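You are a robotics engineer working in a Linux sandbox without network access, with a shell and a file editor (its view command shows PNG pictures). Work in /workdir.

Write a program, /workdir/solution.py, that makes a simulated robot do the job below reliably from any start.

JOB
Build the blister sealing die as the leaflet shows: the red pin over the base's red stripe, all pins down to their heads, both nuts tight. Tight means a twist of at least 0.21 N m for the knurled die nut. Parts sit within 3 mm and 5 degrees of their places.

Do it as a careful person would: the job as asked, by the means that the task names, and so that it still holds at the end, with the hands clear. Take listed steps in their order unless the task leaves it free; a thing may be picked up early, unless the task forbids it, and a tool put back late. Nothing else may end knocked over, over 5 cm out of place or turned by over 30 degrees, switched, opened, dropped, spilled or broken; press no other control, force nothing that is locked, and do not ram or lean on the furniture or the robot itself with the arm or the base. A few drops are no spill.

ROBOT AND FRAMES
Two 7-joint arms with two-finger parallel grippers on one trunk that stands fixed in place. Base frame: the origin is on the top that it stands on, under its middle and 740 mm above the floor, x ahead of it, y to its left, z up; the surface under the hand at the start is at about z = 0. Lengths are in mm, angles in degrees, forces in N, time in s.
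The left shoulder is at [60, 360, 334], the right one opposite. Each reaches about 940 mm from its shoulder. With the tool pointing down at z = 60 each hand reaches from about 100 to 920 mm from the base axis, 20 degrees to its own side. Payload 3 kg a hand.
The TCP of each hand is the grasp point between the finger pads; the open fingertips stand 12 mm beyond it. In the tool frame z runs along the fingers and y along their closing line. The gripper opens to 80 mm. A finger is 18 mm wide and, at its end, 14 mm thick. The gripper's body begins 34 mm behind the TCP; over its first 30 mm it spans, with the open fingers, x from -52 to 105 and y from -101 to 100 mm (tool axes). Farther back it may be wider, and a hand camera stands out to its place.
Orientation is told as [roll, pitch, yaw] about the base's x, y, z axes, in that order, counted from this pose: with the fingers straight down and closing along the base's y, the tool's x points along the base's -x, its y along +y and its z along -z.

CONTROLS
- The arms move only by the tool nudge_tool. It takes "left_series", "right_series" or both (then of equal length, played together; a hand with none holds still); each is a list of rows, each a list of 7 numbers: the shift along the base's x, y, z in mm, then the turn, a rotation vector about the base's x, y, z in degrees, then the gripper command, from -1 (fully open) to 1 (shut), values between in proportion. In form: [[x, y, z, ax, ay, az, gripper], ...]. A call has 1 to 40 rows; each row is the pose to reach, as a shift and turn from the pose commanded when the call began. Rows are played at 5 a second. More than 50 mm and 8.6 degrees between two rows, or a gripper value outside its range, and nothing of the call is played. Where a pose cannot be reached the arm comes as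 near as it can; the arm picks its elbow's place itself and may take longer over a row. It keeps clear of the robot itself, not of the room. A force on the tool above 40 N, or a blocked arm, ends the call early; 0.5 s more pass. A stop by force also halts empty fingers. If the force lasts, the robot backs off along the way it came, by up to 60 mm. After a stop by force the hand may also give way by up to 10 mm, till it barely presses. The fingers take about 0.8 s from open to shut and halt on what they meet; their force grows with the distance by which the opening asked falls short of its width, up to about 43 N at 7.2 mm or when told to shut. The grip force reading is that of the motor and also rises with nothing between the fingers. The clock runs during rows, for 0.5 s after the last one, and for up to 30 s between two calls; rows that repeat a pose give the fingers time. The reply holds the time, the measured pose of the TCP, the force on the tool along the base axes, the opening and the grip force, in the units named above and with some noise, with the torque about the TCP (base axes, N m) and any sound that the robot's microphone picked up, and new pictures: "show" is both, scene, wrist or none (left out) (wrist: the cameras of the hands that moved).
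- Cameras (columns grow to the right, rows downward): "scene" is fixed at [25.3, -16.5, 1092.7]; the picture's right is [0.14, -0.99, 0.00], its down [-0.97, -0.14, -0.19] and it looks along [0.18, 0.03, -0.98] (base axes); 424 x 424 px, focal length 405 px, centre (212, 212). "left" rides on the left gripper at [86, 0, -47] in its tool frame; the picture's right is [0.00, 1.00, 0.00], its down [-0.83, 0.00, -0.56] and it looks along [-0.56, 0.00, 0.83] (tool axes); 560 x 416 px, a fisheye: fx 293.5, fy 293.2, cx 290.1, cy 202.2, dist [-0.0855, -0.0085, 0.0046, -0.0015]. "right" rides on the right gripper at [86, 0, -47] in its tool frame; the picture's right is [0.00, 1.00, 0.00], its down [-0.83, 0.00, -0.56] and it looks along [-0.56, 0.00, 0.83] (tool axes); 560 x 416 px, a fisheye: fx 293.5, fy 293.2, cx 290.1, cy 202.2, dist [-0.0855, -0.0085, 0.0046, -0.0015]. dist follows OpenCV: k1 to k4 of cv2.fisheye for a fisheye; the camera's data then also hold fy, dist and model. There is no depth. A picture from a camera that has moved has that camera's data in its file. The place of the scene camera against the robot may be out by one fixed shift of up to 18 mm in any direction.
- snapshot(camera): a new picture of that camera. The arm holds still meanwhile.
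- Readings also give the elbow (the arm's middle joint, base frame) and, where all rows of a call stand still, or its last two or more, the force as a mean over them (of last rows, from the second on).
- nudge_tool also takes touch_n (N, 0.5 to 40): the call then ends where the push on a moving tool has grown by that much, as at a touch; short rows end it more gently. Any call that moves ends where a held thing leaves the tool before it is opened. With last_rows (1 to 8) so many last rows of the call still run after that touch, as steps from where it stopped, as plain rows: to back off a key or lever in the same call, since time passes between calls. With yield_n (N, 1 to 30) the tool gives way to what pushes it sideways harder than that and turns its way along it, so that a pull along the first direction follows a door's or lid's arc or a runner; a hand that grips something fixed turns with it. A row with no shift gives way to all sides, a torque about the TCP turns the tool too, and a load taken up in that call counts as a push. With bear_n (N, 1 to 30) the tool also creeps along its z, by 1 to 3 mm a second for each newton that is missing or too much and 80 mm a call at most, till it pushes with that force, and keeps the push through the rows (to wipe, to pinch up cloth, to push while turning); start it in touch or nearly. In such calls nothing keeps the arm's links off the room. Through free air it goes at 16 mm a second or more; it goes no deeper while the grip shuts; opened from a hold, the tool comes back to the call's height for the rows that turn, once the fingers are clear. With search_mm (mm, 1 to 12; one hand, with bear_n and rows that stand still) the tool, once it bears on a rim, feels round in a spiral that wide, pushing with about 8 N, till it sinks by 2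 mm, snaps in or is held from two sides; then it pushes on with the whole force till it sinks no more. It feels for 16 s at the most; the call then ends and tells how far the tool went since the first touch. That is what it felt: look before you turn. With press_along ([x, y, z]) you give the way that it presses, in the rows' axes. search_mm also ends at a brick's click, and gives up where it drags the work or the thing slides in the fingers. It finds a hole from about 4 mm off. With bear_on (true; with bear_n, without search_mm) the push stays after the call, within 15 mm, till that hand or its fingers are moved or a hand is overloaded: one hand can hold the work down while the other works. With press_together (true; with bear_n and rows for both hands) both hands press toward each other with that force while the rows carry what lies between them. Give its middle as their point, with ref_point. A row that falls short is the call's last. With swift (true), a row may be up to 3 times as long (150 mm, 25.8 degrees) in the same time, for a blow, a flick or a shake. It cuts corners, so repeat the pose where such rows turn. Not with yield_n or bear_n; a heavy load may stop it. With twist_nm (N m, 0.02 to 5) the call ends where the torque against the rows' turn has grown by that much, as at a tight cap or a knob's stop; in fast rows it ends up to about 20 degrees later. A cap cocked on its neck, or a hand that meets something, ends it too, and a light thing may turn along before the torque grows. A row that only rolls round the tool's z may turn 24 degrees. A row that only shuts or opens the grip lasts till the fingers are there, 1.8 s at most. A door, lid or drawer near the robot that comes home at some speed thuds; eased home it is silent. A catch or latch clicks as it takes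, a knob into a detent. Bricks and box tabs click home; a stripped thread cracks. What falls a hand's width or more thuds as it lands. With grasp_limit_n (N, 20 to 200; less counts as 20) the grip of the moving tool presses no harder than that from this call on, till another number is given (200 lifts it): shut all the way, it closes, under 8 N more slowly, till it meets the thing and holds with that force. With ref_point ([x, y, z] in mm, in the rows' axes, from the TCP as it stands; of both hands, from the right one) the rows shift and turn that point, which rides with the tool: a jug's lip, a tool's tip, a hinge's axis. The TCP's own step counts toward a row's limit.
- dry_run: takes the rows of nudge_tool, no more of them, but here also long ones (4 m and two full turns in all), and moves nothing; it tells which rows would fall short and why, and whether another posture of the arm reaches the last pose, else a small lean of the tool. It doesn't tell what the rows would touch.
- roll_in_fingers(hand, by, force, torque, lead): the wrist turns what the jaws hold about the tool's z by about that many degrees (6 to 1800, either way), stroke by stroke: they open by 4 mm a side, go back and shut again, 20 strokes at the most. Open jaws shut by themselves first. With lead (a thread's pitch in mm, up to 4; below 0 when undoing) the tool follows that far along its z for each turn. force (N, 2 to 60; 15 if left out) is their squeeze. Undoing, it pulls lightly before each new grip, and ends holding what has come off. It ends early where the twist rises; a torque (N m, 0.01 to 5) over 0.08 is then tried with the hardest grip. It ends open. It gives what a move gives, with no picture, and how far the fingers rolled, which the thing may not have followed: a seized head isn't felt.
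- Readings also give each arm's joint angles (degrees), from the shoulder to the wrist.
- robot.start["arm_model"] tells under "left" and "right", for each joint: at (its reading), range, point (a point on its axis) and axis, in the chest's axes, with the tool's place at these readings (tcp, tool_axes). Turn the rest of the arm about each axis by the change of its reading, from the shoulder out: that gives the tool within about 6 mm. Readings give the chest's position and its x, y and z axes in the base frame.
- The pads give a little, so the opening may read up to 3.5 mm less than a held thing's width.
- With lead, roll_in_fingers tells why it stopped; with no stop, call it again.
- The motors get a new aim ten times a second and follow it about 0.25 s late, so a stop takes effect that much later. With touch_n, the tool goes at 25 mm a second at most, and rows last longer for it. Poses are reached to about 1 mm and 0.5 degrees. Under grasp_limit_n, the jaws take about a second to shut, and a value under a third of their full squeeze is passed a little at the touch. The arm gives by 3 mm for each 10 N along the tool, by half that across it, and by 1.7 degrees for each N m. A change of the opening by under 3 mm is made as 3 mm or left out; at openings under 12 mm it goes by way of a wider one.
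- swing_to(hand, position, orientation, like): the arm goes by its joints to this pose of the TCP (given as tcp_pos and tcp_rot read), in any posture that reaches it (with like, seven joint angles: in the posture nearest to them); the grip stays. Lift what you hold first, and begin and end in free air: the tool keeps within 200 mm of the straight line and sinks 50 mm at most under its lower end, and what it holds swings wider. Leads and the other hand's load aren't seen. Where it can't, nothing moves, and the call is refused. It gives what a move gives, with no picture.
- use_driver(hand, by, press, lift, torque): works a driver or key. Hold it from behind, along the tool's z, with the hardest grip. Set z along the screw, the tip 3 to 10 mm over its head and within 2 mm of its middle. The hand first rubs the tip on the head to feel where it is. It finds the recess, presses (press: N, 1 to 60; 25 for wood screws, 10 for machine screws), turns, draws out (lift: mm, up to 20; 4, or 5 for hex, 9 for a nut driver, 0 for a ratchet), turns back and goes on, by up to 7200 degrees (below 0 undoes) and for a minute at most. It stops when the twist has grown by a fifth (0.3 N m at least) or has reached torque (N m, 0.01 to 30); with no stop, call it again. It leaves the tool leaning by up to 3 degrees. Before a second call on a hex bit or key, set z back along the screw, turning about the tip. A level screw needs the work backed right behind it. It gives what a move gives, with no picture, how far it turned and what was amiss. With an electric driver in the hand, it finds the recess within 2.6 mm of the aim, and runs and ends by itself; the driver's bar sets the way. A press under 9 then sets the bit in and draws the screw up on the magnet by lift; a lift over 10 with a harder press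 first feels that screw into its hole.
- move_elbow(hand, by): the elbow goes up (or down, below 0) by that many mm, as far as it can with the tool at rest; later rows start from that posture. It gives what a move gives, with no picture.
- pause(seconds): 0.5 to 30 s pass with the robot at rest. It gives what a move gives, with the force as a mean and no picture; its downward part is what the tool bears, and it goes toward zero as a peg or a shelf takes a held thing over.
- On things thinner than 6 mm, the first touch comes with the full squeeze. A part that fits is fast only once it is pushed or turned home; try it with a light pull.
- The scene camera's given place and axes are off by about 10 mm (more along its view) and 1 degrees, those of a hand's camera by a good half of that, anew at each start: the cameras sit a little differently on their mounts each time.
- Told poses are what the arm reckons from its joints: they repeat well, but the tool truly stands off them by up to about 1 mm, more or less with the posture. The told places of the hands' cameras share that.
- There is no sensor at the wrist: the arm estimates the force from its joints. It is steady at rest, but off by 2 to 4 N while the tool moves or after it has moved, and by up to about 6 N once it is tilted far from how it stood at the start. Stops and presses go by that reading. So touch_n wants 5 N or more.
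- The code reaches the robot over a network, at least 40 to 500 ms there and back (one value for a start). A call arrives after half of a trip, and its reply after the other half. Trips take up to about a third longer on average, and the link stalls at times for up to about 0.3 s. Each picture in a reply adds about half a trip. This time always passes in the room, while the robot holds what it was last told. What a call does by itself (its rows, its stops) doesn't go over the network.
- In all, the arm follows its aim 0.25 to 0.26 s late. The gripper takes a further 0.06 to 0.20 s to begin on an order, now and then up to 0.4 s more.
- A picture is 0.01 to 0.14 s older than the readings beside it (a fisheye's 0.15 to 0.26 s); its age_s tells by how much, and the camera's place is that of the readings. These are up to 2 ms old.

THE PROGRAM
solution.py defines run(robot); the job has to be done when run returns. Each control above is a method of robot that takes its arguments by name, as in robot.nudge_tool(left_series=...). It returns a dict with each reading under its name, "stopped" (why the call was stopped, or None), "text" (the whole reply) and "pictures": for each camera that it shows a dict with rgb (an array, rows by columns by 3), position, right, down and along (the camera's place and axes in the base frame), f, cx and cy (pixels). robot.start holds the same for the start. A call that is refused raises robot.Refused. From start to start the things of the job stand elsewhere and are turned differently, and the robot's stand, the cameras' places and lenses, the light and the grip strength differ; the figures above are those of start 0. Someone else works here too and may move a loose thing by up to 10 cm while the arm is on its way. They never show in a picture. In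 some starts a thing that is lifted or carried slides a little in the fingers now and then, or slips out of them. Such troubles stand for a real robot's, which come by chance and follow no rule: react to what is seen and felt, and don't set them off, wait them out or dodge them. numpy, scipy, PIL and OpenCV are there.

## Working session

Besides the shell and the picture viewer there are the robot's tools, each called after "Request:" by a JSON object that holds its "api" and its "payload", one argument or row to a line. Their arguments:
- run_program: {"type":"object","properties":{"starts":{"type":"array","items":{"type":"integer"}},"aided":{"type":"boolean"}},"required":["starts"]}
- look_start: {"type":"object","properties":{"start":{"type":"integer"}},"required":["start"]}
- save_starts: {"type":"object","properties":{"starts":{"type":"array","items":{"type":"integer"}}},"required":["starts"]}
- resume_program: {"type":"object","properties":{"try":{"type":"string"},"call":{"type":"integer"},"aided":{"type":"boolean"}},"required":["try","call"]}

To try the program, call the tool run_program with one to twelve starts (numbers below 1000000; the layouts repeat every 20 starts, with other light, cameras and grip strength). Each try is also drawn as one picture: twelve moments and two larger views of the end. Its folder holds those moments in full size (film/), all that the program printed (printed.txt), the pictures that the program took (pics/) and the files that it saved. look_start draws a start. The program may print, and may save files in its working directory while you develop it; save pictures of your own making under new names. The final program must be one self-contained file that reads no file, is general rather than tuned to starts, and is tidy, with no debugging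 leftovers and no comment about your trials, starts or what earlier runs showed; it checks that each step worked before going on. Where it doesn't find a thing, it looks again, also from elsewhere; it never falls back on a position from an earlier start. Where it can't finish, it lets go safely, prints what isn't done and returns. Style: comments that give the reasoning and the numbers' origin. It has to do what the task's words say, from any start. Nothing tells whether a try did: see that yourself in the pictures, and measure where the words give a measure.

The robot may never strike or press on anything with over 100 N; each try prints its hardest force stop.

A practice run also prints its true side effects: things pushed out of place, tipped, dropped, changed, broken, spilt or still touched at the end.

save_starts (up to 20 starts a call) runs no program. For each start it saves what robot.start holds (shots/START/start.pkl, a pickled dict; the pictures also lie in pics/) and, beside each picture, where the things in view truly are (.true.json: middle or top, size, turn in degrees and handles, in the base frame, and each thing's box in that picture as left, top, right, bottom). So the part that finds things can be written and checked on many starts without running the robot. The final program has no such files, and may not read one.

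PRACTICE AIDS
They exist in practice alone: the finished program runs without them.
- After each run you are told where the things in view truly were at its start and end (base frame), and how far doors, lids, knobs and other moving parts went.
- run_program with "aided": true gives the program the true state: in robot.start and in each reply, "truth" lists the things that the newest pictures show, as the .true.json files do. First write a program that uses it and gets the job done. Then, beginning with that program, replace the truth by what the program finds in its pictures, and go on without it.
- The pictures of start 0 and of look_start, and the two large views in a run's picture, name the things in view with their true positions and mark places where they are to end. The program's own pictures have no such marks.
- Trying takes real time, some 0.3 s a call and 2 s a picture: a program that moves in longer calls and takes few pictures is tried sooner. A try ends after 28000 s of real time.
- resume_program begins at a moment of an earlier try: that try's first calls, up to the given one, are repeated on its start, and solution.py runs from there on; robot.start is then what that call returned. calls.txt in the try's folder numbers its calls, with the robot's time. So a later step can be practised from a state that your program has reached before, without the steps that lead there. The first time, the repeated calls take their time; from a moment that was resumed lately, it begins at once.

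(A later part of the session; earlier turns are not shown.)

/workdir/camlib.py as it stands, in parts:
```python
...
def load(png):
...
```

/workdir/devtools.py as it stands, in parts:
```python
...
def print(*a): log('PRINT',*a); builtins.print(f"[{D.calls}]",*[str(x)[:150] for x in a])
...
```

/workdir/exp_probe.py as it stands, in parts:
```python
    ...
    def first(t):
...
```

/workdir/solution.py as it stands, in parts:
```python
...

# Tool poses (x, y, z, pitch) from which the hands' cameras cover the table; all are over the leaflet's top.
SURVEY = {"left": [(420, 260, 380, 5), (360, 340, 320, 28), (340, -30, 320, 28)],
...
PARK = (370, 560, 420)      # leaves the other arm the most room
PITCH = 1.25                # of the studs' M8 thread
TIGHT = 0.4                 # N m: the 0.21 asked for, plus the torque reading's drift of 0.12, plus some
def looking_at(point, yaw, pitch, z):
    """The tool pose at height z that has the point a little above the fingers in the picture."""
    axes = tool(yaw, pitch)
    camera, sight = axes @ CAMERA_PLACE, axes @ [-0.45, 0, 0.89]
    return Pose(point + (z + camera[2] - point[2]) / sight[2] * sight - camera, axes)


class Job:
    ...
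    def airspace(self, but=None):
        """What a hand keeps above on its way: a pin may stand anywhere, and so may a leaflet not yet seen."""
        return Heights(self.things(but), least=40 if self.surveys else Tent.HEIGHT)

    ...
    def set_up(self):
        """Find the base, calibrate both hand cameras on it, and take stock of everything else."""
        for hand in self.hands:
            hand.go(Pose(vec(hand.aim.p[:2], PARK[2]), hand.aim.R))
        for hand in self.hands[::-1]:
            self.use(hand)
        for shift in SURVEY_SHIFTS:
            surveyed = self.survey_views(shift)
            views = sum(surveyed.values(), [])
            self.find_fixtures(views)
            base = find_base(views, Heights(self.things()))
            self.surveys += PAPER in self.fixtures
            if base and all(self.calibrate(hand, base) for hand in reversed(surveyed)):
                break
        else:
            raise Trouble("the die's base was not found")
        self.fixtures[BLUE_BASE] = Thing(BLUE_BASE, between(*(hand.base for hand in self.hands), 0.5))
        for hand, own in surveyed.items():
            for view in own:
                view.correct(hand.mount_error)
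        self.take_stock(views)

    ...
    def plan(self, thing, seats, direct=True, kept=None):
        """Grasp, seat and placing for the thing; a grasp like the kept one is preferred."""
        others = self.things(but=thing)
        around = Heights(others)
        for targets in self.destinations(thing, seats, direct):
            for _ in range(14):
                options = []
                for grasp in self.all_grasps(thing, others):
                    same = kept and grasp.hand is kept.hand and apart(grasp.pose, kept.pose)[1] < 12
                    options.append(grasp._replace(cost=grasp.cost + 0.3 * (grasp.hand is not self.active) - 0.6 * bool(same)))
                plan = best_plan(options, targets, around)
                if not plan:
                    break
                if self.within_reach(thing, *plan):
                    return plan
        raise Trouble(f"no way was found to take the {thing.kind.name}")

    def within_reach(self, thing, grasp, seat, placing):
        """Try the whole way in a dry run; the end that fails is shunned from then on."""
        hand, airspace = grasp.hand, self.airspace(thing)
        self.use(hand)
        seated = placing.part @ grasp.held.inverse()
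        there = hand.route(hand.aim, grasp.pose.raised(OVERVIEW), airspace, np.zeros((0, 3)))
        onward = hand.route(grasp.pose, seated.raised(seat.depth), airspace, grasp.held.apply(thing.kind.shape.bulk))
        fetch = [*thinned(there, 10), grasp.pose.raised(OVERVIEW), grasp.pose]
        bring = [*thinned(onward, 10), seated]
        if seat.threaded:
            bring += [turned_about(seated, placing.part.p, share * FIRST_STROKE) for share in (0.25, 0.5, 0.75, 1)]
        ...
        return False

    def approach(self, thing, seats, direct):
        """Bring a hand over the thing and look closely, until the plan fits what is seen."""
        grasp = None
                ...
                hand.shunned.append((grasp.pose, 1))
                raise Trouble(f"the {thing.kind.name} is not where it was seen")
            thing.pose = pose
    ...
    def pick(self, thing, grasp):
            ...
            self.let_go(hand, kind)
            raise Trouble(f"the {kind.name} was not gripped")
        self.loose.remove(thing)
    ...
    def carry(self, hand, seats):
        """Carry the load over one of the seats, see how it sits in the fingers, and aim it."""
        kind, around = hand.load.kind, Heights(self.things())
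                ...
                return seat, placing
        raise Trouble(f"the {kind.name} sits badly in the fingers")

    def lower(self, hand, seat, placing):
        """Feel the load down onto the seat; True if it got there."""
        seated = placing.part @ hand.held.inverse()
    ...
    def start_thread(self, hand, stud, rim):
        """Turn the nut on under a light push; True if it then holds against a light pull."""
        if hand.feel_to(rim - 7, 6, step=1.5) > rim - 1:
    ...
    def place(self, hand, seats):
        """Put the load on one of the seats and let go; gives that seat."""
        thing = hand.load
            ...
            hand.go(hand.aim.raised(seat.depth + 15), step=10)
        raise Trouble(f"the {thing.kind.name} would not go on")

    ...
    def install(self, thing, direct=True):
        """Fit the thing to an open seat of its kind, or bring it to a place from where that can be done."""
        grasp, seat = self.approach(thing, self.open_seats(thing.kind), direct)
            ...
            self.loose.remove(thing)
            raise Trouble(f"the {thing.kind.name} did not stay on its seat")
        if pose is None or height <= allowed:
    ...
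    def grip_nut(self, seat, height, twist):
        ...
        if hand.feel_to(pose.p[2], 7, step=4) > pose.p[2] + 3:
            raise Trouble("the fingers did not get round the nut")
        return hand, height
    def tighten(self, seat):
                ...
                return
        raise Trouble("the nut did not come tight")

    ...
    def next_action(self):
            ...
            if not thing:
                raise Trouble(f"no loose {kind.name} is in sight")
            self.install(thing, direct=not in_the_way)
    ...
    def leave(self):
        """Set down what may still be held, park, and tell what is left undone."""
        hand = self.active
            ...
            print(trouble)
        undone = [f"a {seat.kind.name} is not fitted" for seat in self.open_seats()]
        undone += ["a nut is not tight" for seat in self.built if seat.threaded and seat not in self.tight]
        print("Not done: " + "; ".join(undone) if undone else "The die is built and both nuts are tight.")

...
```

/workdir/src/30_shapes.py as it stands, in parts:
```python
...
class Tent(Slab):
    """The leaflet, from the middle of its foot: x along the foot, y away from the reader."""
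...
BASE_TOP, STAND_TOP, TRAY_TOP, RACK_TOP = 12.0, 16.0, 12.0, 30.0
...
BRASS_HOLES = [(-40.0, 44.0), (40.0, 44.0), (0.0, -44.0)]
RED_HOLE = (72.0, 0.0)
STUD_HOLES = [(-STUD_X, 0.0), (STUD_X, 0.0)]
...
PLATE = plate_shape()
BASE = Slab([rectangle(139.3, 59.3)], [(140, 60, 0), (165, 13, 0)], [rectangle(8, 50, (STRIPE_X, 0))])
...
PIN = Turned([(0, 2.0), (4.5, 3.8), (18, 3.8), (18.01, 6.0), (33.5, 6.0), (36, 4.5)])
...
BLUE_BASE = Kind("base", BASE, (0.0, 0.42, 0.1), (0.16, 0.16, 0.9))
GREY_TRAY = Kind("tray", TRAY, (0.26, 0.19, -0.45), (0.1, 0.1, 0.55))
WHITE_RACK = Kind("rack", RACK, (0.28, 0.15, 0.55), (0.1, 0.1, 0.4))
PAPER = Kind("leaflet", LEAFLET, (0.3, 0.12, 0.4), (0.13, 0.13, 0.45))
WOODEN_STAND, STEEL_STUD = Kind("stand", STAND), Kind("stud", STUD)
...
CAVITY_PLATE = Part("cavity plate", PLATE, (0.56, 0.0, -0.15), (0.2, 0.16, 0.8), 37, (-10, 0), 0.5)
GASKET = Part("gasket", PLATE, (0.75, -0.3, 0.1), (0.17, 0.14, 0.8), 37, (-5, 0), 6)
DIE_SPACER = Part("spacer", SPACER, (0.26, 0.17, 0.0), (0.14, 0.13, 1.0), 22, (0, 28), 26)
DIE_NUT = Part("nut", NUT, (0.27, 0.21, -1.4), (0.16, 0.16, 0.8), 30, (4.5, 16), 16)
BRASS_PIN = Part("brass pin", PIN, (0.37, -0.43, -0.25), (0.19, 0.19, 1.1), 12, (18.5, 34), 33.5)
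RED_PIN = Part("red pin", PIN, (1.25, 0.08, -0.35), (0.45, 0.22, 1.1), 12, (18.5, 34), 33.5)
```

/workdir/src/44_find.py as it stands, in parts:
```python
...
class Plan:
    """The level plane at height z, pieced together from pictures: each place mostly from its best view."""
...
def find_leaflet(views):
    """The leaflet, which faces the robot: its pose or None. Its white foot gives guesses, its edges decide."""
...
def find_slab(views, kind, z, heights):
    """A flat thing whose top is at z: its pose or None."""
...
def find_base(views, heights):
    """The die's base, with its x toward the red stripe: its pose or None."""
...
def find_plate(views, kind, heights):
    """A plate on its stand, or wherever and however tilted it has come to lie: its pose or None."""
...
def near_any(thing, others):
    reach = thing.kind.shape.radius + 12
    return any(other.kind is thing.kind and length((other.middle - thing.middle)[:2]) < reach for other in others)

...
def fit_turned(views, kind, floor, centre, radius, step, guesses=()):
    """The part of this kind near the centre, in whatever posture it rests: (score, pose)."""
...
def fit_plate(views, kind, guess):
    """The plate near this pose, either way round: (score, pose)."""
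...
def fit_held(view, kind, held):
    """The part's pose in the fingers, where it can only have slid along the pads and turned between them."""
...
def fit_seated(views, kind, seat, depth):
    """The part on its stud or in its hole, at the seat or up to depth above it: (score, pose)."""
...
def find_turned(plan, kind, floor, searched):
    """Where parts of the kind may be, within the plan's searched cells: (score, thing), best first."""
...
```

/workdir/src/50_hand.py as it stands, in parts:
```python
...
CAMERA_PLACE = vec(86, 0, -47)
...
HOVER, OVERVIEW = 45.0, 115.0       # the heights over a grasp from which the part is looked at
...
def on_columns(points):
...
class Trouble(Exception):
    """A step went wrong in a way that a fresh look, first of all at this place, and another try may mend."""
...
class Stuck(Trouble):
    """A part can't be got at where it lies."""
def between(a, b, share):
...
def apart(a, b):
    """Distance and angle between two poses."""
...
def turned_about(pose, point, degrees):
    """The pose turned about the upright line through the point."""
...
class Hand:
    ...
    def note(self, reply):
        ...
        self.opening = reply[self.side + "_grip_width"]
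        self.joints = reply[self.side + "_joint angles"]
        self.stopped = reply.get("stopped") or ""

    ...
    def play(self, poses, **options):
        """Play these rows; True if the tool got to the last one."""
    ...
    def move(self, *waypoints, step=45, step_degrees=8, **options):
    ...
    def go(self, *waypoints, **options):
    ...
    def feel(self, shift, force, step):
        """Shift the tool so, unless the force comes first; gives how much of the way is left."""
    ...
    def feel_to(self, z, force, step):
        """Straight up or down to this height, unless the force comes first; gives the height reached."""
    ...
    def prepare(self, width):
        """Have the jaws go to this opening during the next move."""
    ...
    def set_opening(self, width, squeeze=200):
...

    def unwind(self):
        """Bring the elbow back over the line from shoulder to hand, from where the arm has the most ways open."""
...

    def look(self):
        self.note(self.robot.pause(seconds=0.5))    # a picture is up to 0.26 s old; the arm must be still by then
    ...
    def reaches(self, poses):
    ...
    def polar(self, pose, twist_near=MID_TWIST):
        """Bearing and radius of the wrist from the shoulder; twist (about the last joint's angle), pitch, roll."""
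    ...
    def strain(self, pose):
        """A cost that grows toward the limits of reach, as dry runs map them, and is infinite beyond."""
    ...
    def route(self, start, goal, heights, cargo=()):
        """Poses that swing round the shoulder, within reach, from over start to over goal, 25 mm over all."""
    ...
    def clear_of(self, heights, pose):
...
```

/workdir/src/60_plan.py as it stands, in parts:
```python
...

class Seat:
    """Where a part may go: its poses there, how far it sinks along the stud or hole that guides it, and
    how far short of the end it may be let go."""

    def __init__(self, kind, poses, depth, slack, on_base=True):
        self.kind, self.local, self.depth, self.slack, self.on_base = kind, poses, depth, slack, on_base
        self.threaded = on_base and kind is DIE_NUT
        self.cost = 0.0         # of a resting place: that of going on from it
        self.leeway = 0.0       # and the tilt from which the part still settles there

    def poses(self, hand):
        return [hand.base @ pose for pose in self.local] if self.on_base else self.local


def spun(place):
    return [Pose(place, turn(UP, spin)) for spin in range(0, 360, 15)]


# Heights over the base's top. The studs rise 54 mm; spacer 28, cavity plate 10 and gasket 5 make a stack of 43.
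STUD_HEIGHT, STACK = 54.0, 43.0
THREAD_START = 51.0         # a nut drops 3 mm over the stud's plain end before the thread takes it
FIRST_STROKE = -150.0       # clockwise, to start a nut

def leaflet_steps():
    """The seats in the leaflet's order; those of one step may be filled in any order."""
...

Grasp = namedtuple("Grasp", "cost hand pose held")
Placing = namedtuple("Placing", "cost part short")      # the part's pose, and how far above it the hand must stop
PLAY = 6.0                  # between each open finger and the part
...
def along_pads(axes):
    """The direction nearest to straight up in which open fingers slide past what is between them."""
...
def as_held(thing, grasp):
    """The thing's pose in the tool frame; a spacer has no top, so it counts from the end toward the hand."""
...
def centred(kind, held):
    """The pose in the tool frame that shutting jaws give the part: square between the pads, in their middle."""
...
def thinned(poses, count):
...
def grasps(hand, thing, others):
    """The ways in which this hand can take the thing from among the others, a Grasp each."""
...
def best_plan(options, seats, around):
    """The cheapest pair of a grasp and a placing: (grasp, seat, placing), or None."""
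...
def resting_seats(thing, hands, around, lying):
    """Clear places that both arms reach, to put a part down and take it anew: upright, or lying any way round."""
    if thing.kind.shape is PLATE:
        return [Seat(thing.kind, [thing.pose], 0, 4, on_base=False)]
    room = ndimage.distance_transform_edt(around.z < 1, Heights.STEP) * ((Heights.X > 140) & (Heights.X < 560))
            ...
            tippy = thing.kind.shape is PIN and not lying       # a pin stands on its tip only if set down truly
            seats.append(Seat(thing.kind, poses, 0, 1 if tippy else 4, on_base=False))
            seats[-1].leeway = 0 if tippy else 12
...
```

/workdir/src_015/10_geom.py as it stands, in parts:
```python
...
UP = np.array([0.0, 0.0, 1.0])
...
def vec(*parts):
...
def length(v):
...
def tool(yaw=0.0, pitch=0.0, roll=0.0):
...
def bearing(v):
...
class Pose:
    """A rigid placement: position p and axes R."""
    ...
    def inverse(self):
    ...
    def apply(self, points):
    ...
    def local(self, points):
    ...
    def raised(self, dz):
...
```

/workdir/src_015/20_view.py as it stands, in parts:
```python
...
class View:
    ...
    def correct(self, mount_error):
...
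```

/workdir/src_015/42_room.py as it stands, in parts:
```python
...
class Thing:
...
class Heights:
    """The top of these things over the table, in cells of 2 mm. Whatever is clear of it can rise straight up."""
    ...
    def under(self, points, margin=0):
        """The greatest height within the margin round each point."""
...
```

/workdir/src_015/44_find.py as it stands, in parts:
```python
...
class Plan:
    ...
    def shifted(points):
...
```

View /workdir/start0/pics/000_scene.png

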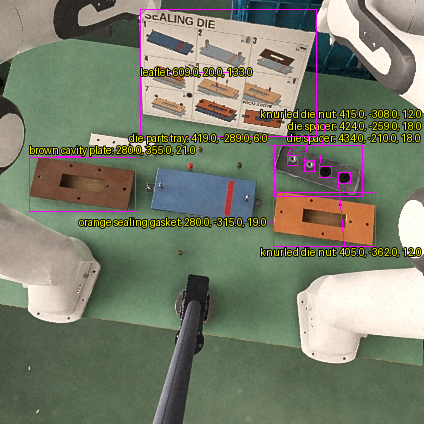

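```bash
cd /workdir && cat > src/70_job.py <<'EOF'
# ------------------------------------------------------------------ the job

# Tool poses (x, y, z, pitch) from which the hands' cameras cover the table; all are over the leaflet's top.
SURVEY = {"left": [(420, 260, 380, 5), (360, 340, 320, 28), (340, -30, 320, 28)],
          "right": [(420, -330, 380, 5), (360, -420, 320, 28), (340, -30, 320, 28)]}
SURVEY_SHIFTS = [(0, 0, 0), (70, -60, 0), (-40, -110, 0), (40, 60, 0)]      # for one survey after another
ROUND_THE_DIE = [(0, 25, 170), (55, 10, 190), (0, 0, 130), (-55, 10, 190), (-95, 20, 220)]     # yaw, pitch, z
ROUND_A_SPOT = (-130, -45, 40)      # twists of the hand
PARK = (370, 560, 420)      # leaves the other arm the most room
BENCH_HALF = (415, 615)     # from the base's middle to just short of the bench's edges, ahead and sideways
PITCH = 1.25                # of the studs' M8 thread
TIGHT = 0.38                # N m: the 0.21 asked for, plus the torque reading's drift of 0.12, plus some


def looking_at(point, yaw, pitch, z):
    """The tool pose at height z that has the point a little above the fingers in the picture."""
    axes = tool(yaw, pitch)
    camera, sight = axes @ CAMERA_PLACE, axes @ [-0.45, 0, 0.89]
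    return Pose(point + (z + camera[2] - point[2]) / sight[2] * sight - camera, axes)


def is_turned(thing):
    return isinstance(thing.kind.shape, Turned)


class Job:
    def __init__(self, robot):
        self.robot = robot
        self.hands = [Hand(robot, "left"), Hand(robot, "right")]
        self.active = None          # the hand that is over the table; the other one is parked
        self.seats = leaflet_seats()
        self.fixtures, self.stands = {}, {}
        self.loose = []             # the parts that are still to be fitted
        self.built = {}             # seat: the part on it
        self.tight = set()          # the seats whose nuts are tight
        self.doubts = []            # things that a close look did not bear out
        self.mishap = None          # where something went wrong since the last good pick
        self.shifts = itertools.cycle(SURVEY_SHIFTS)

    def things(self, but=None):
        base = self.fixtures.get(BLUE_BASE)
        studs = [Thing(STEEL_STUD, base.pose @ Pose(vec(stud, 0))) for stud in STUD_HOLES if base]
        known = [*self.fixtures.values(), *self.stands.values(), *studs, *self.built.values(), *self.loose]
        return [thing for thing in known if thing is not but]

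    def open_seats(self, kind=None):
        return [seat for seat in self.seats if seat not in self.built and kind in (None, seat.kind)]

    def slack_nuts(self):
        return [seat for seat in self.built if seat.threaded and seat not in self.tight]

    # ---- moving about

    def airspace(self, but=None):
        """What a hand keeps above on its way: a pin may stand anywhere, and so may a leaflet not yet seen."""
        return Heights(self.things(but), least=40 if PAPER in self.fixtures else Tent.HEIGHT)

    def travel(self, hand, goal):
        self.use(hand)
        hand.travel(goal, self.airspace(hand.load))

    def use(self, hand):
        if self.active is not hand:
            self.park()
            self.active = hand

    def park(self):
        hand, self.active = self.active, None
        if hand:
            hand.retire(Pose(np.multiply(PARK, (1, hand.sign, 1)), tool()), self.airspace())

    def views_from(self, hand, poses):
        """Pictures from those of the poses that the hand can get to."""
        self.use(hand)
        hand.prepare(80)
        airspace, views = self.airspace(), []
        for pose in poses:
            pose = hand.clear_of(airspace, pose)
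            if hand.reaches(thinned(hand.route(hand.aim, pose, airspace), 10)):
                with contextlib.suppress(Trouble):      # the picture is of use from wherever the hand got to
                    hand.travel(pose, airspace)
                views.append(hand.look())
        return views or [hand.look()]

    def views_of_die(self, hand, base):
        return self.views_from(hand, [looking_at(base.p, hand.sign * yaw, *rest) for yaw, *rest in ROUND_THE_DIE])

    def views_near(self, place):
        poses = {hand: [looking_at(place * [1, 1, 0], bearing(place - hand.shoulder) + hand.sign * twist, 10, 190)
                        for twist in ROUND_A_SPOT] for hand in self.hands}
        hand = self.handiest(lambda hand: np.mean([min(hand.strain(pose), 5) for pose in poses[hand]]))
        return self.views_from(hand, poses[hand])

    def handiest(self, cost):
        return min(self.hands, key=lambda hand: cost(hand) + 0.5 * (hand is not self.active))

    def survey_views(self):
        shift, order = next(self.shifts), sorted(self.hands, key=lambda hand: hand is not self.active)
        return {hand: self.views_from(hand, [Pose(vec(place) + np.multiply(shift, (1, hand.sign, 1)), tool(0, pitch))
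                                             for *place, pitch in SURVEY[hand.side]]) for hand in order}

    # ---- taking stock

    def set_up(self):
        """Find the base, calibrate both hand cameras on it, and take stock of everything else."""
        for hand in self.hands:
            hand.go(Pose(vec(hand.aim.p[:2], PARK[2]), hand.aim.R))
        for hand in self.hands[::-1]:
            self.use(hand)
        for tries_left in reversed(range(len(SURVEY_SHIFTS))):
            surveyed = self.survey_views()
            views = sum(surveyed.values(), [])
            self.find_fixtures(views)
            base = (PAPER in self.fixtures or not tries_left) and find_base(views, Heights(self.things()))
            if base and all(self.calibrate(hand, base) for hand in reversed(surveyed)):
                break
        else:
            raise Trouble("the die's base was not found")
        self.fixtures[BLUE_BASE] = Thing(BLUE_BASE, between(*(hand.base for hand in self.hands), 0.5))
        for hand, own in surveyed.items():
            for view in own:
                view.correct(hand.mount_error)
        self.take_stock(views)

    def calibrate(self, hand, rough):
        views = self.views_of_die(hand, rough)
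        hand.mount_error, hand.base, quality = calibrate(views, rough)
        return len(views) >= 3 and quality > 0.75

    def find_fixtures(self, views):
        for kind, top in ((PAPER, 0), (GREY_TRAY, TRAY_TOP), (WHITE_RACK, RACK_TOP)):
            upright = [thing for thing in self.fixtures.values() if thing.kind is PAPER]
            pose = find_leaflet(views) if kind is PAPER else find_slab(views, kind, top, Heights(upright))
            if pose:
                self.fixtures[kind] = Thing(kind, pose)

    def take_stock(self, views, hanging=()):
        """Find the loose parts anew; hanging are those already seen above their seats."""
        self.find_fixtures(views)
        earlier, self.loose = self.loose, list(hanging)
        for kind in (CAVITY_PLATE, GASKET):
            if self.missing(kind):
                pose = find_plate(views, kind, Heights(self.things()))
                self.loose += [Thing(kind, pose)] if pose else [thing for thing in earlier if thing.kind is kind]
                if pose:        # when first seen, it lies squarely on its stand
                    self.stands.setdefault(kind, Thing(WOODEN_STAND, Pose(vec(pose.p[:2], STAND_TOP), pose.R)))
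        floor = Heights(self.things())
        plan = Plan(views, 20, floor, draped=True)
        on_bench = np.all(np.abs(plan.points - self.fixtures[BLUE_BASE].pose.p)[..., :2] < BENCH_HALF, -1)
        searched = on_bench & (floor.under(plan.points) < 60) & ~on_columns(plan.points)
        for kind in (DIE_SPACER, BRASS_PIN, RED_PIN, DIE_NUT):
            if self.missing(kind):
                found = [(score * self.likelihood(thing, floor), thing)
                         for score, thing in find_turned(plan, kind, floor, searched)]
                # A part that is hidden now is taken to be where it was, unless a better find turns up.
                found += [(0.45, thing) for thing in earlier if thing.kind is kind
                          and not near_any(thing, [other for _, other in found])]
                ranked = [thing for _, thing in sorted(found, key=lambda entry: -entry[0])
                          if not near_any(thing, self.things())]
                self.loose += ranked[:self.missing(kind)]
        # Awkward parts come first, while the die is lowest: those that have fallen over, then the nearest.
        self.loose.sort(key=lambda thing: (thing.pose.tilt < 20, self.gap_to_die(thing)))

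    def missing(self, kind):
        return max(len(self.open_seats(kind)) - sum(thing.kind is kind for thing in self.loose), 0)

    def likelihood(self, thing, floor):
        """A part lies on top of other things only near where it fell; a find that failed before counts less."""
        perched = floor.under(thing.middle) > 8
        fallen = self.mishap is not None and length((thing.middle - self.mishap)[:2]) < 150
        return (0.7 if perched and not fallen else 1) * 0.6 ** sum(near_any(thing, [doubt]) for doubt in self.doubts)

    def gap_to_die(self, thing):
        return length(np.maximum(np.abs(self.fixtures[BLUE_BASE].pose.local(thing.middle)[:2]) - BASE.half, 0))

    def seen_on(self, seat, hand, views):
        """The seat's part as these views show it, and its height over its final place; None if it isn't there."""
        home = seat.home(hand)
        score, pose = fit_seated(views, seat.kind, home, 13 if seat.threaded else seat.depth)
        if score < (0.5 if seat.kind.shape is PLATE else 0.33):        # an empty stud or hole scores up to 0.3
            return None, np.inf
        bulk = seat.kind.shape.bulk
        return Thing(seat.kind, pose), float((pose.apply(bulk) - home.apply(bulk))[:, 2].max())

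    def review(self, hand):
        """Look the die over: are its pins still down, and is a part on a seat that is due?

        Gives the views, and the parts that hang above their seats."""
        views, hanging = self.views_of_die(hand, hand.base), []
        due = [seat for first in self.open_seats()[:1] for seat in self.open_seats(first.kind)]
        for seat in due + [seat for seat in self.built if seat.kind.shape is PIN]:
            thing, height = self.seen_on(seat, hand, views)
            self.built.pop(seat, None)
            if thing and (seat.threaded or height < 3):     # five views tell a height to about 2 mm
                self.built[seat] = thing
            elif thing:
                hanging.append(thing)
        return views, hanging

    def recover(self):
        """Put down what is held, and take stock anew: at the mishap, of the die, and of the whole table."""
        self.unload()
        views = [] if self.mishap is None else self.views_near(self.mishap)
        of_die, hanging = self.review(self.active or self.hands[0])
        self.take_stock(views + of_die + sum(self.survey_views().values(), []), hanging)

    def unload(self):
        hand = self.active
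        if hand and hand.load:
            thing, around = hand.load, Heights(self.things())
            with contextlib.suppress(Trouble):
                self.place(hand, [seat for lying in (False, True)
                                  for seat in resting_seats(thing, self.hands, around, lying)])
            if hand.load:       # no better way is left than straight down
                hand.feel_to(0, 6, step=4)
                self.let_go(hand, thing.kind.span(hand.held))

    # ---- planning one part's way

    def all_grasps(self, thing, others):
        return [grasp for hand in self.hands for grasp in grasps(hand, thing, others)]

    def destinations(self, thing, direct):
        """The open seats; failing those, resting places from which the part can go on, upright ones first."""
        onward = self.open_seats(thing.kind)
        if direct:
            yield onward
        others = self.things(but=thing)
        around = Heights(others)
        for lying in (False, True) if is_turned(thing) else ():
            rests = []
            for rest in resting_seats(thing, self.hands, around, lying):
                plan = best_plan(self.all_grasps(Thing(thing.kind, rest.local[0]), others), onward, around)
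                if plan:
                    rest.cost = plan[0].cost + plan[1].cost + plan[2].cost + length(rest.local[0].p - thing.pose.p) / 1000
                    rests.append(rest)
            rests.sort(key=lambda rest: rest.cost)
            yield rests[:12]
            onward = onward + rests[:2]     # so that an upside-down nut gets upright by way of its side

    def plan(self, thing, direct, kept):
        """A grasp of the thing and the seat to take it to; a grasp like the kept one is preferred."""
        others = self.things(but=thing)
        around = Heights(others)
        for targets in self.destinations(thing, direct):
            for _ in range(30):
                options = []
                for grasp in self.all_grasps(thing, others):
                    same = kept and grasp.hand is kept.hand and apart(grasp.pose, kept.pose)[1] < 12
                    options.append(grasp._replace(cost=grasp.cost + 0.3 * (grasp.hand is not self.active) - 0.6 * bool(same)))
                plan = best_plan(options, targets, around)
                if not plan:
                    break
                if self.within_reach(thing, *plan):
                    return plan[:2]
        raise Stuck(f"no way was found to take the {thing.kind.name}")

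    def within_reach(self, thing, grasp, seat, placing):
        """Try the whole way in a dry run; the end that fails is shunned from then on."""
        hand, airspace = grasp.hand, self.airspace(thing)
        self.use(hand)
        overview, seated = hand.overview(grasp.pose, airspace), placing.part @ grasp.held.inverse()
        onward = hand.route(grasp.pose, seated.raised(seat.depth), airspace, grasp.held.apply(thing.kind.shape.bulk))
        fetch = [*thinned(hand.route(hand.aim, overview, airspace), 10), overview,
                 hand.clear_of(airspace, grasp.pose.raised(HOVER)), grasp.pose]
        bring = [*thinned(onward, 10), seated]
        if seat.threaded:
            bring += [turned_about(seated, placing.part.p, share * FIRST_STROKE) for share in (0.25, 0.5, 0.75, 1)]
        if hand.reaches(fetch + bring + [bring[-1].raised(70)]):
            return True
        hand.shunned.append((seated if hand.reaches(fetch) else grasp.pose, 4))
        return False

    # ---- taking a part

    def approach(self, thing, direct):
        """Bring a hand over the thing and look closely, until the plan fits what is seen."""
        grasp = None
        for _ in range(4):
            looked = grasp
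            grasp, seat = self.plan(thing, direct, kept=looked)
            hand = grasp.hand
            if looked and hand is looked.hand and np.all(np.less(apart(grasp.pose, looked.pose), (20, 20))):
                return grasp, seat
            hand.prepare(thing.kind.span(grasp.held) + 2 * PLAY)
            views = []
            for pose in (hand.overview(grasp.pose, self.airspace(thing)), grasp.pose.raised(HOVER)):
                self.travel(hand, pose)
                views.append(hand.look())
            if is_turned(thing):
                floor = Heights([other for other in self.things() if not is_turned(other)])
                score, pose = fit_turned(views, thing.kind, floor, thing.middle, 14, 1.0, [thing.pose])
            else:
                score, pose = fit_plate(views, thing.kind, thing.pose)
            # A poor fit at the same place a second time is more likely a part in poor light than none.
            if score < (0.33 if near_any(thing, self.doubts) else 0.45):
                hand.shunned.append((grasp.pose, 1))
                break
            thing.pose = pose
        self.loose.remove(thing)
        self.doubts.append(thing)
        raise Trouble(f"the {thing.kind.name} is not where it was seen", thing.middle)

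    def pick(self, thing, grasp):
        hand, kind = grasp.hand, thing.kind
        span, up = kind.span(grasp.held), along_pads(grasp.pose.R)
        hand.prepare(span + 2 * PLAY)
        hand.go(grasp.pose.shifted(HOVER * up))
        hand.go(grasp.pose.shifted(32 * up), step=15)
        blocked = hand.feel(-32 * up, 7, step=4) > 2
        if not blocked:     # the thread jerks a nut into line as it takes it, so a nut is held lightly
            hand.set_opening(0, squeeze=20 if kind is DIE_NUT else 200)
        # The pads give, so the opening reads up to 2 mm under the part's width.
        if blocked or abs(hand.opening - (span - 0.8)) > 2.5:
            hand.shunned.append((grasp.pose, 1))
            self.let_go(hand, span)
            raise Trouble(f"the {kind.name} was not gripped", thing.middle)
        self.loose.remove(thing)
        self.mishap = None
        hand.load, hand.held = thing, centred(kind, as_held(thing, hand.pose))
        hand.go(hand.aim.raised(20), step=7)

    def let_go(self, hand, span):
        hand.load = None
        hand.set_opening(span + 2 * PLAY)
        hand.move(hand.aim.shifted(20 * along_pads(hand.aim.R)), step=7)
        hand.move(hand.aim.raised(HOVER - 20))

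    # ---- putting it in its place

    def carry(self, hand, seats):
        """Carry the load over one of the seats, see how it sits in the fingers, and aim it."""
        kind, around = hand.load.kind, Heights(self.things())
        for _ in range(4):
            plan = best_plan([Grasp(0, hand, None, hand.held)], seats, around)
            if not plan:
                break
            _, seat, placing = plan
            self.travel(hand, (placing.part @ hand.held.inverse()).raised(seat.depth + 20))
            before, hand.held = hand.held, fit_held(hand.look(), kind, hand.held)
            if np.all(np.less(apart(before, hand.held), (5, 6))):
                return seat, placing
        raise Trouble(f"the {kind.name} sits badly in the fingers")

    def lower(self, hand, seat, placing):
        """Feel the load down onto the seat; True if it got there."""
        seated = placing.part @ hand.held.inverse()
        end, rim = seated.p[2] + max(placing.short, seat.fall), seated.p[2] + seat.depth
        hand.go(seated.raised(seat.depth + 12))
        hand.go(seated.raised(seat.depth + 5), step=4)
        if seat.threaded:
            return self.start_thread(hand, rim)
        if not seat.on_base:
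            return hand.feel_to(end - 1, 6, step=2) < seated.p[2] + seat.slack + 3
        if hand.feel_to(max(rim - 8, end), 6, step=2) > rim - 5:
            hand.play([hand.aim] * 3, bear_n=4, search_mm=5, press_along=[0, 0, -1])
            if hand.pose.p[2] > rim - 5:
                return False
        # From below, this takes the push off again: the loose plates would rock under it and spring back.
        if hand.feel_to(end, 8, step=3) > end + 2:      # a tight fit wants a firmer push
            hand.feel_to(end, 20, step=2)
        return hand.pose.p[2] < seated.p[2] + seat.slack + 2

    def start_thread(self, hand, rim):
        """Turn the nut on under a light push; True if it then holds against a light pull."""
        if hand.feel_to(rim - 7, 6, step=1.5) > rim - 1:
            hand.play([hand.aim] * 3, bear_n=5, search_mm=4)
        axis = hand.pose.apply(hand.held.p)
        hand.play([turned_about(hand.aim, axis, share * FIRST_STROKE) for share in np.linspace(0.05, 1, 20)], bear_n=3)
        before = hand.pose.p[2]
        return hand.feel_to(before + 6, 7, step=1) < before + 3.5

    def place(self, hand, seats):
        """Put the load on one of the seats and let go; gives that seat."""
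        thing = hand.load
        for _ in range(4):
            seat, placing = self.carry(hand, seats)
            if self.lower(hand, seat, placing):
                thing.pose = placing.part
                self.let_go(hand, thing.kind.span(hand.held))
                self.loose.insert(0, thing)
                return seat
            hand.shunned.append((placing.part @ hand.held.inverse(), 0.7))
            hand.go(hand.aim.raised(seat.depth + 15), step=10)
        raise Trouble(f"the {thing.kind.name} would not go on")

    def install(self, thing, direct):
        """Fit the thing to an open seat of its kind, or bring it to a place from where that can be done."""
        grasp, seat = self.approach(thing, direct)
        hand = grasp.hand
        self.pick(thing, grasp)
        self.place(hand, [seat])
        if seat.on_base:
            _, height = self.seen_on(seat, hand, [hand.look()])
            self.loose.remove(thing)
            if seat.threaded or height < 2.5:       # a nut has passed its pull test
                self.built[seat] = thing
            else:
                self.loose[:0] = hanging = self.review(hand)[1]
                if seat not in self.built and not hanging:
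                    raise Trouble(f"the {thing.kind.name} did not stay on its seat", thing.middle)

    def hemmed_in(self):
        """The small parts so near the die that they could hardly be taken once the plates are on."""
        stack = Thing(GASKET, self.fixtures[BLUE_BASE].pose.raised(STACK))
        return [thing for thing in self.loose if is_turned(thing) and self.gap_to_die(thing) < 25
                and all(grasp.cost > 2.5 for grasp in self.all_grasps(thing, self.things(but=thing) + [stack]))]

    def fit_next(self, kind):
        """Fit a part of this kind; where none can be got at, clear a neighbour away."""
        parts = [thing for thing in self.loose if thing.kind is kind]
        if not parts:
            raise Trouble(f"no loose {kind.name} is in sight")
        early = self.hemmed_in() if kind is CAVITY_PLATE else []
        neighbours = [thing for thing in self.loose if is_turned(thing) and thing not in parts and
                      any(length(thing.middle - part.middle) < length(kind.shape.half) + 20 for part in parts)]
        for thing in early + parts + neighbours:
            with contextlib.suppress(Stuck):
                return self.install(thing, direct=thing in parts)
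        self.doubts += parts
        raise Trouble(f"no way was found to take a {kind.name}", parts[0].middle)

    # ---- the nuts

    def fingers_round_nut(self, seat):
        """Set the open fingers of the better placed hand round the nut, along the stud: (hand, nut's height)."""
        nut = self.built[seat]

        def upright(hand):
            stud = seat.home(hand).p
            return Pose(vec(stud[:2], nut.pose.p[2] + DIE_NUT.hold + 1),
                        tool(bearing(stud - hand.shoulder) + hand.sign * Hand.MID_TWIST))

        hand = self.handiest(lambda hand: hand.strain(upright(hand)))
        hand.prepare(DIE_NUT.width + 2 * PLAY)
        self.travel(hand, upright(hand).raised(HOVER))
        seen, _ = self.seen_on(seat, hand, [hand.look()])
        if not seen:
            seen, _ = self.seen_on(seat, hand, self.views_of_die(hand, hand.base))
            hand.prepare(DIE_NUT.width + 2 * PLAY)
            self.travel(hand, upright(hand).raised(HOVER))
        if not seen:
            del self.built[seat]
            raise Trouble("the nut is not on its stud", nut.middle)
        nut.pose = seen.pose
        hand.go(upright(hand).raised(22), step=15)
        if hand.feel(-22 * UP, 7, step=4) > 3:
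            self.let_go(hand, DIE_NUT.width)
            raise Trouble("the fingers did not get round the nut")
        return hand, nut.pose.p[2] - seat.home(hand).p[2]

    def takes_twist(self, hand):
        """Turn the nut on in small steps; True once the twist is measured, or the fingers slip round it.

        Squeezing with 30 N they slip only at 0.4 N m or more, and the knurls then work the jaws apart."""
        hand.set_opening(0, squeeze=30)
        unloaded, narrowest = hand.twist, hand.opening
        for _ in range(14 if hand.opening > DIE_NUT.width - 4 else 0):
            hand.move(turned_about(hand.aim, hand.aim.p, -4))
            narrowest = min(narrowest, hand.opening)
            if hand.twist - unloaded > TIGHT or hand.opening > narrowest + 0.35:
                return True
        return False

    def tighten(self, seat):
        """Run the nut down its 8 mm, some 3 mm to a go. The fingers creep up it, so each go starts with a look."""
        for _ in range(8):
            hand, height = self.fingers_round_nut(seat)
            if height < 4 and self.takes_twist(hand):       # one view tells a height to about 3 mm
                self.tight.add(seat)
            else:
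                hand.roll(by=1800, force=15, torque=0.3, lead=PITCH)
            self.let_go(hand, DIE_NUT.width)
            if seat in self.tight:
                return
        raise Trouble("the nut did not come tight")

    # ---- all of it

    def next_action(self):
        """Do the next thing that the leaflet asks for; False when all is done and has been looked over."""
        if self.active and abs(self.active.joints[2]) > 60:     # the elbow has wandered off to one side
            self.park()
        if self.open_seats():
            self.fit_next(self.open_seats()[0].kind)
        elif self.slack_nuts():
            self.tighten(self.slack_nuts()[0])
        else:
            self.loose = self.review(self.active or self.hands[0])[1]
            return bool(self.open_seats())
        return True

    def build(self):
        progress, setbacks, troubled = 0, 0, False
        while setbacks < SETBACKS:
            try:
                if troubled:
                    self.recover()
                troubled = False
                if not self.next_action():
                    return
            except Trouble as trouble:
                print(trouble)
                troubled = True
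                self.mishap = trouble.place if self.mishap is None else self.mishap
            setbacks += 1
            if len(self.built) + len(self.tight) > progress:
                progress, setbacks = len(self.built) + len(self.tight), 0
                for hand in self.hands:
                    hand.shunned.clear()

    def leave(self):
        """Set down what may still be held, park, and tell what is left undone."""
        with contextlib.suppress(Trouble, self.robot.Refused):
            self.unload()
            self.park()
        undone = [f"a {seat.kind.name} is not fitted" for seat in self.open_seats()]
        undone += ["a nut is not tight" for _ in self.slack_nuts()]
        print("Not done: " + "; ".join(undone) if undone else "The die is built and both nuts are tight.")


def run(robot):
    job = Job(robot)
    try:
        job.set_up()
        job.build()
    except (Trouble, robot.Refused) as trouble:
        print(trouble)
    job.leave()
EOF
python3 - <<'EOF'
import re
p='/workdir/src/70_job.py'; s=open(p).read()
s=s.replace("PITCH = 1.25 ","SETBACKS = 16               # goes in a row without progress, after which the job is given up\nPITCH = 1.25 ")
open(p,'w').write(s)

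p='/workdir/src/60_plan.py'; s=open(p).read()
a=s.index('class Seat:'); b=s.index('def spun')
s=s[:a]+'''class Seat:
    """Where a part may go: its poses there, how far it sinks along the stud or hole that guides it, and
    how far short of the end it is let go: by fall as a rule, by slack at the most."""

    def __init__(self, kind, poses, depth=0.0, fall=0.0, slack=0.0, on_base=True):
        self.kind, self.local, self.on_base = kind, poses, on_base
        self.depth, self.fall, self.slack = depth, fall, slack
        self.threaded = on_base and kind is DIE_NUT
        self.cost = 0.0         # of a resting place: that of going on from it
        self.leeway = 0.0       # and the tilt from which the part still settles there

    def poses(self, hand):
        return [hand.base @ pose for pose in self.local] if self.on_base else self.local

    def home(self, hand):
        """The part's pose in the finished die."""
        return self.poses(hand)[0].raised(STACK - THREAD_START if self.threaded else 0)


'''+s[b:]
a=s.index('def leaflet_steps'); b=s.index('Grasp = namedtuple')
s=s[:a]+'''def leaflet_seats():
    """The seats in the leaflet's order; those of one kind may be filled in any order."""
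    return [*(Seat(DIE_SPACER, spun(vec(stud, 0)), STUD_HEIGHT, 2.5, 40) for stud in STUD_HOLES),
            Seat(CAVITY_PLATE, [Pose([0, 0, 38])], STUD_HEIGHT - 28, 2.5, 8),
            Seat(GASKET, [Pose([0, 0, STACK])], STUD_HEIGHT - 38, 2.5, 7),
            *(Seat(BRASS_PIN, spun(vec(hole, STACK - 18)), 18, 3.5, 8) for hole in BRASS_HOLES),
            Seat(RED_PIN, spun(vec(RED_HOLE, STACK - 18)), 18, 3.5, 8),
            *(Seat(DIE_NUT, spun(vec(stud, THREAD_START)), STUD_HEIGHT - THREAD_START) for stud in STUD_HOLES)]


'''+s[b:]
s=s.replace("Seat(thing.kind, [thing.pose], 0, 4, on_base=False)","Seat(thing.kind, [thing.pose], slack=4, on_base=False)")
s=s.replace("Seat(thing.kind, poses, 0, 1 if tippy else 4, on_base=False)","Seat(thing.kind, poses, slack=1 if tippy else 4, on_base=False)")
open(p,'w').write(s)

p='/workdir/src/50_hand.py'; s=open(p).read()
s=s.replace('''        self.joints = reply[self.side + "_joint angles"]
''','''        self.twist = reply[self.side + "_ft_torque"][2]
        self.joints = reply[self.side + "_joint angles"]
''')
a=s.index('    def unwind(self):'); b=s.index('    def look(self):')
s=s[:a]+'''    def roll(self, **options):
        self.note(self.robot.roll_in_fingers(hand=self.side, **options))
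        self.aim = self.pose
        self.prepare(self.opening)

    def retire(self, goal, heights):
        """Go to this high pose, and there bring the elbow back over the line from shoulder to hand,
        from where the arm has the most ways open."""
        try:
            self.travel(goal, heights)
        except Trouble:     # where the rows can't get there, the swing still can, from above all things
            self.go(Pose(vec(self.aim.p[:2], goal.p[2]), self.aim.R))
        heading = -self.sign * self.polar(goal)[0]
        with contextlib.suppress(self.robot.Refused):
            self.note(self.robot.swing_to(hand=self.side, position=goal.p.tolist(), orientation=[0, 0, 0],
                                          like=[heading, -30, 0, 135, 0, 75, heading]))
            self.aim = self.pose

'''+s[b:]
open(p,'w').write(s)

p='/workdir/src/44_find.py'; s=open(p).read()
s=s.replace('''    reach = thing.kind.shape.radius + 12
''','''    reach = thing.kind.shape.half[1] + 12
''')
open(p,'w').write(s)
EOF
grep -n "swing\|like" runs/016_start12/log.txt | cut -c1-330 | head -8; cat dev.py | head -30; grep -n "like" exp_probe.py
```

```text
8:[5 12s] Q swing left [-33. -34.   0. 139.   0.  76. -33.] [370.2 560.  419.7] [-33.1, 299.0, 641.0] t 14.2 None
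9:[5 12s] Q swing right [-33. -35.   0. 139.   0.  76. -33.] [ 370.4 -559.6  420.1] [-34.0, -299.1, 641.0] t 15.7 None
75:[6 29s] Q swing right [-33. -35.   0. 139.   0.  76. -33.] [ 370.2 -559.7  420. ] [-34.0, -300.1, 640.9] t 29.5 None
84:[7 39s] Q swing right [-60. -31.  -1. 136.  -0.  75. -45.] [ 250.  -699.9  420.3] [13.1, -281.9, 648.0] t 40.6 None
93:[8 50s] Q swing right [-87. -29.  -2. 134.  -1.  75. -44.] [  60.  -760.   420.1] [52.1, -281.0, 650.9] t 51.4 None
102:[9 59s] Q swing right [-83. -11.  -2. 118.  -0.  73. -44.] [ 100.3 -860.3  420.3] [60.0, -382.0, 660.1] t 60.2 None
import glob,pickle,sys,time
from PIL import Image
for f in sorted(glob.glob('/workdir/src/*.py')): exec(compile(open(f).read(),f,'exec'))
np.set_printoptions(suppress=True,linewidth=200,precision=2)
DATA=sorted(glob.glob('/workdir/runs/00[78]_start*/data.pkl'),key=lambda s:int(s.split('start')[1].split('/')[0]))
def loadset(f):
    L=pickle.load(open(f,'rb'))
    for e in L: e['v']=View(e['pic'],Pose(e['pos'],tool(e['rot'][2],e['rot'][1],e['rot'][0])),e['width'],np.zeros(6))
    T={}
    for e in L:
        for t in e['truth']: T[(t['name'],round(t['centre'][0]/20),round(t['centre'][1]/20))]=t
    return L,list(T.values())
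def draw(v,items,scale=2,crop=None,mask=False):
    im=v.rgb.copy()
    if mask: im[v.free==0]//=2
    im=cv2.resize(im,None,fx=scale,fy=scale,interpolation=cv2.INTER_CUBIC)
    allp=[]
    for shape,pose in items:
        p,px,n=outline_in(v,shape,pose); allp.append(px)
        for u in px: cv2.circle(im,tuple(np.int32(((u+.5)*scale-.5)*8)),8,(255,0,255),-1,cv2.LINE_AA,3)
    if crop:
        c=np.vstack(allp); c=(c.mean(0) if len(c) else np.array([280,200]))*scale
        im=cv2.getRectSubPix(im,(crop,crop),(float(int(c[0])),float(int(c[1]))))
    return im
def grid(ims,cols,out='/workdir/v/a.png'):
    h=max(i.shape[0] for i in ims); w=max(i.shape[1] for i in ims); rows=(len(ims)+cols-1)//cols
    W=np.zeros((h*rows,w*cols,3),np.uint8)
    for k,i in enumerate(ims): W[k//cols*h:k//cols*h+i.shape[0],k%cols*w:k%cols*w+i.shape[1]]=np.clip(i,0,255)
    Image.fromarray(W).save(out)
def calset(f):
12:    def swing(h,p,rot,like):
14:            r=robot.r.swing_to(hand=h.side,position=list(map(float,p)),orientation=list(map(float,rot)),like=list(map(float,like))); h.note(r); h.aim=h.pose
37:    for park,like in (((370,-560,420),(-33,-20,0,130,0,70,-33)),((250,-700,420),(-60,-20,0,130,0,70,-45)),((60,-760,420),(-90,-20,0,130,0,70,-45)),((100,-860,420),(-85,20,0,100,0,70,-45))):
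39:        R.travel(Pose(park,tool(yaw)),empty); log('Q moved',q(R),R.reply['right_elbow']); swing(R,park,(0,0,yaw),like)
```

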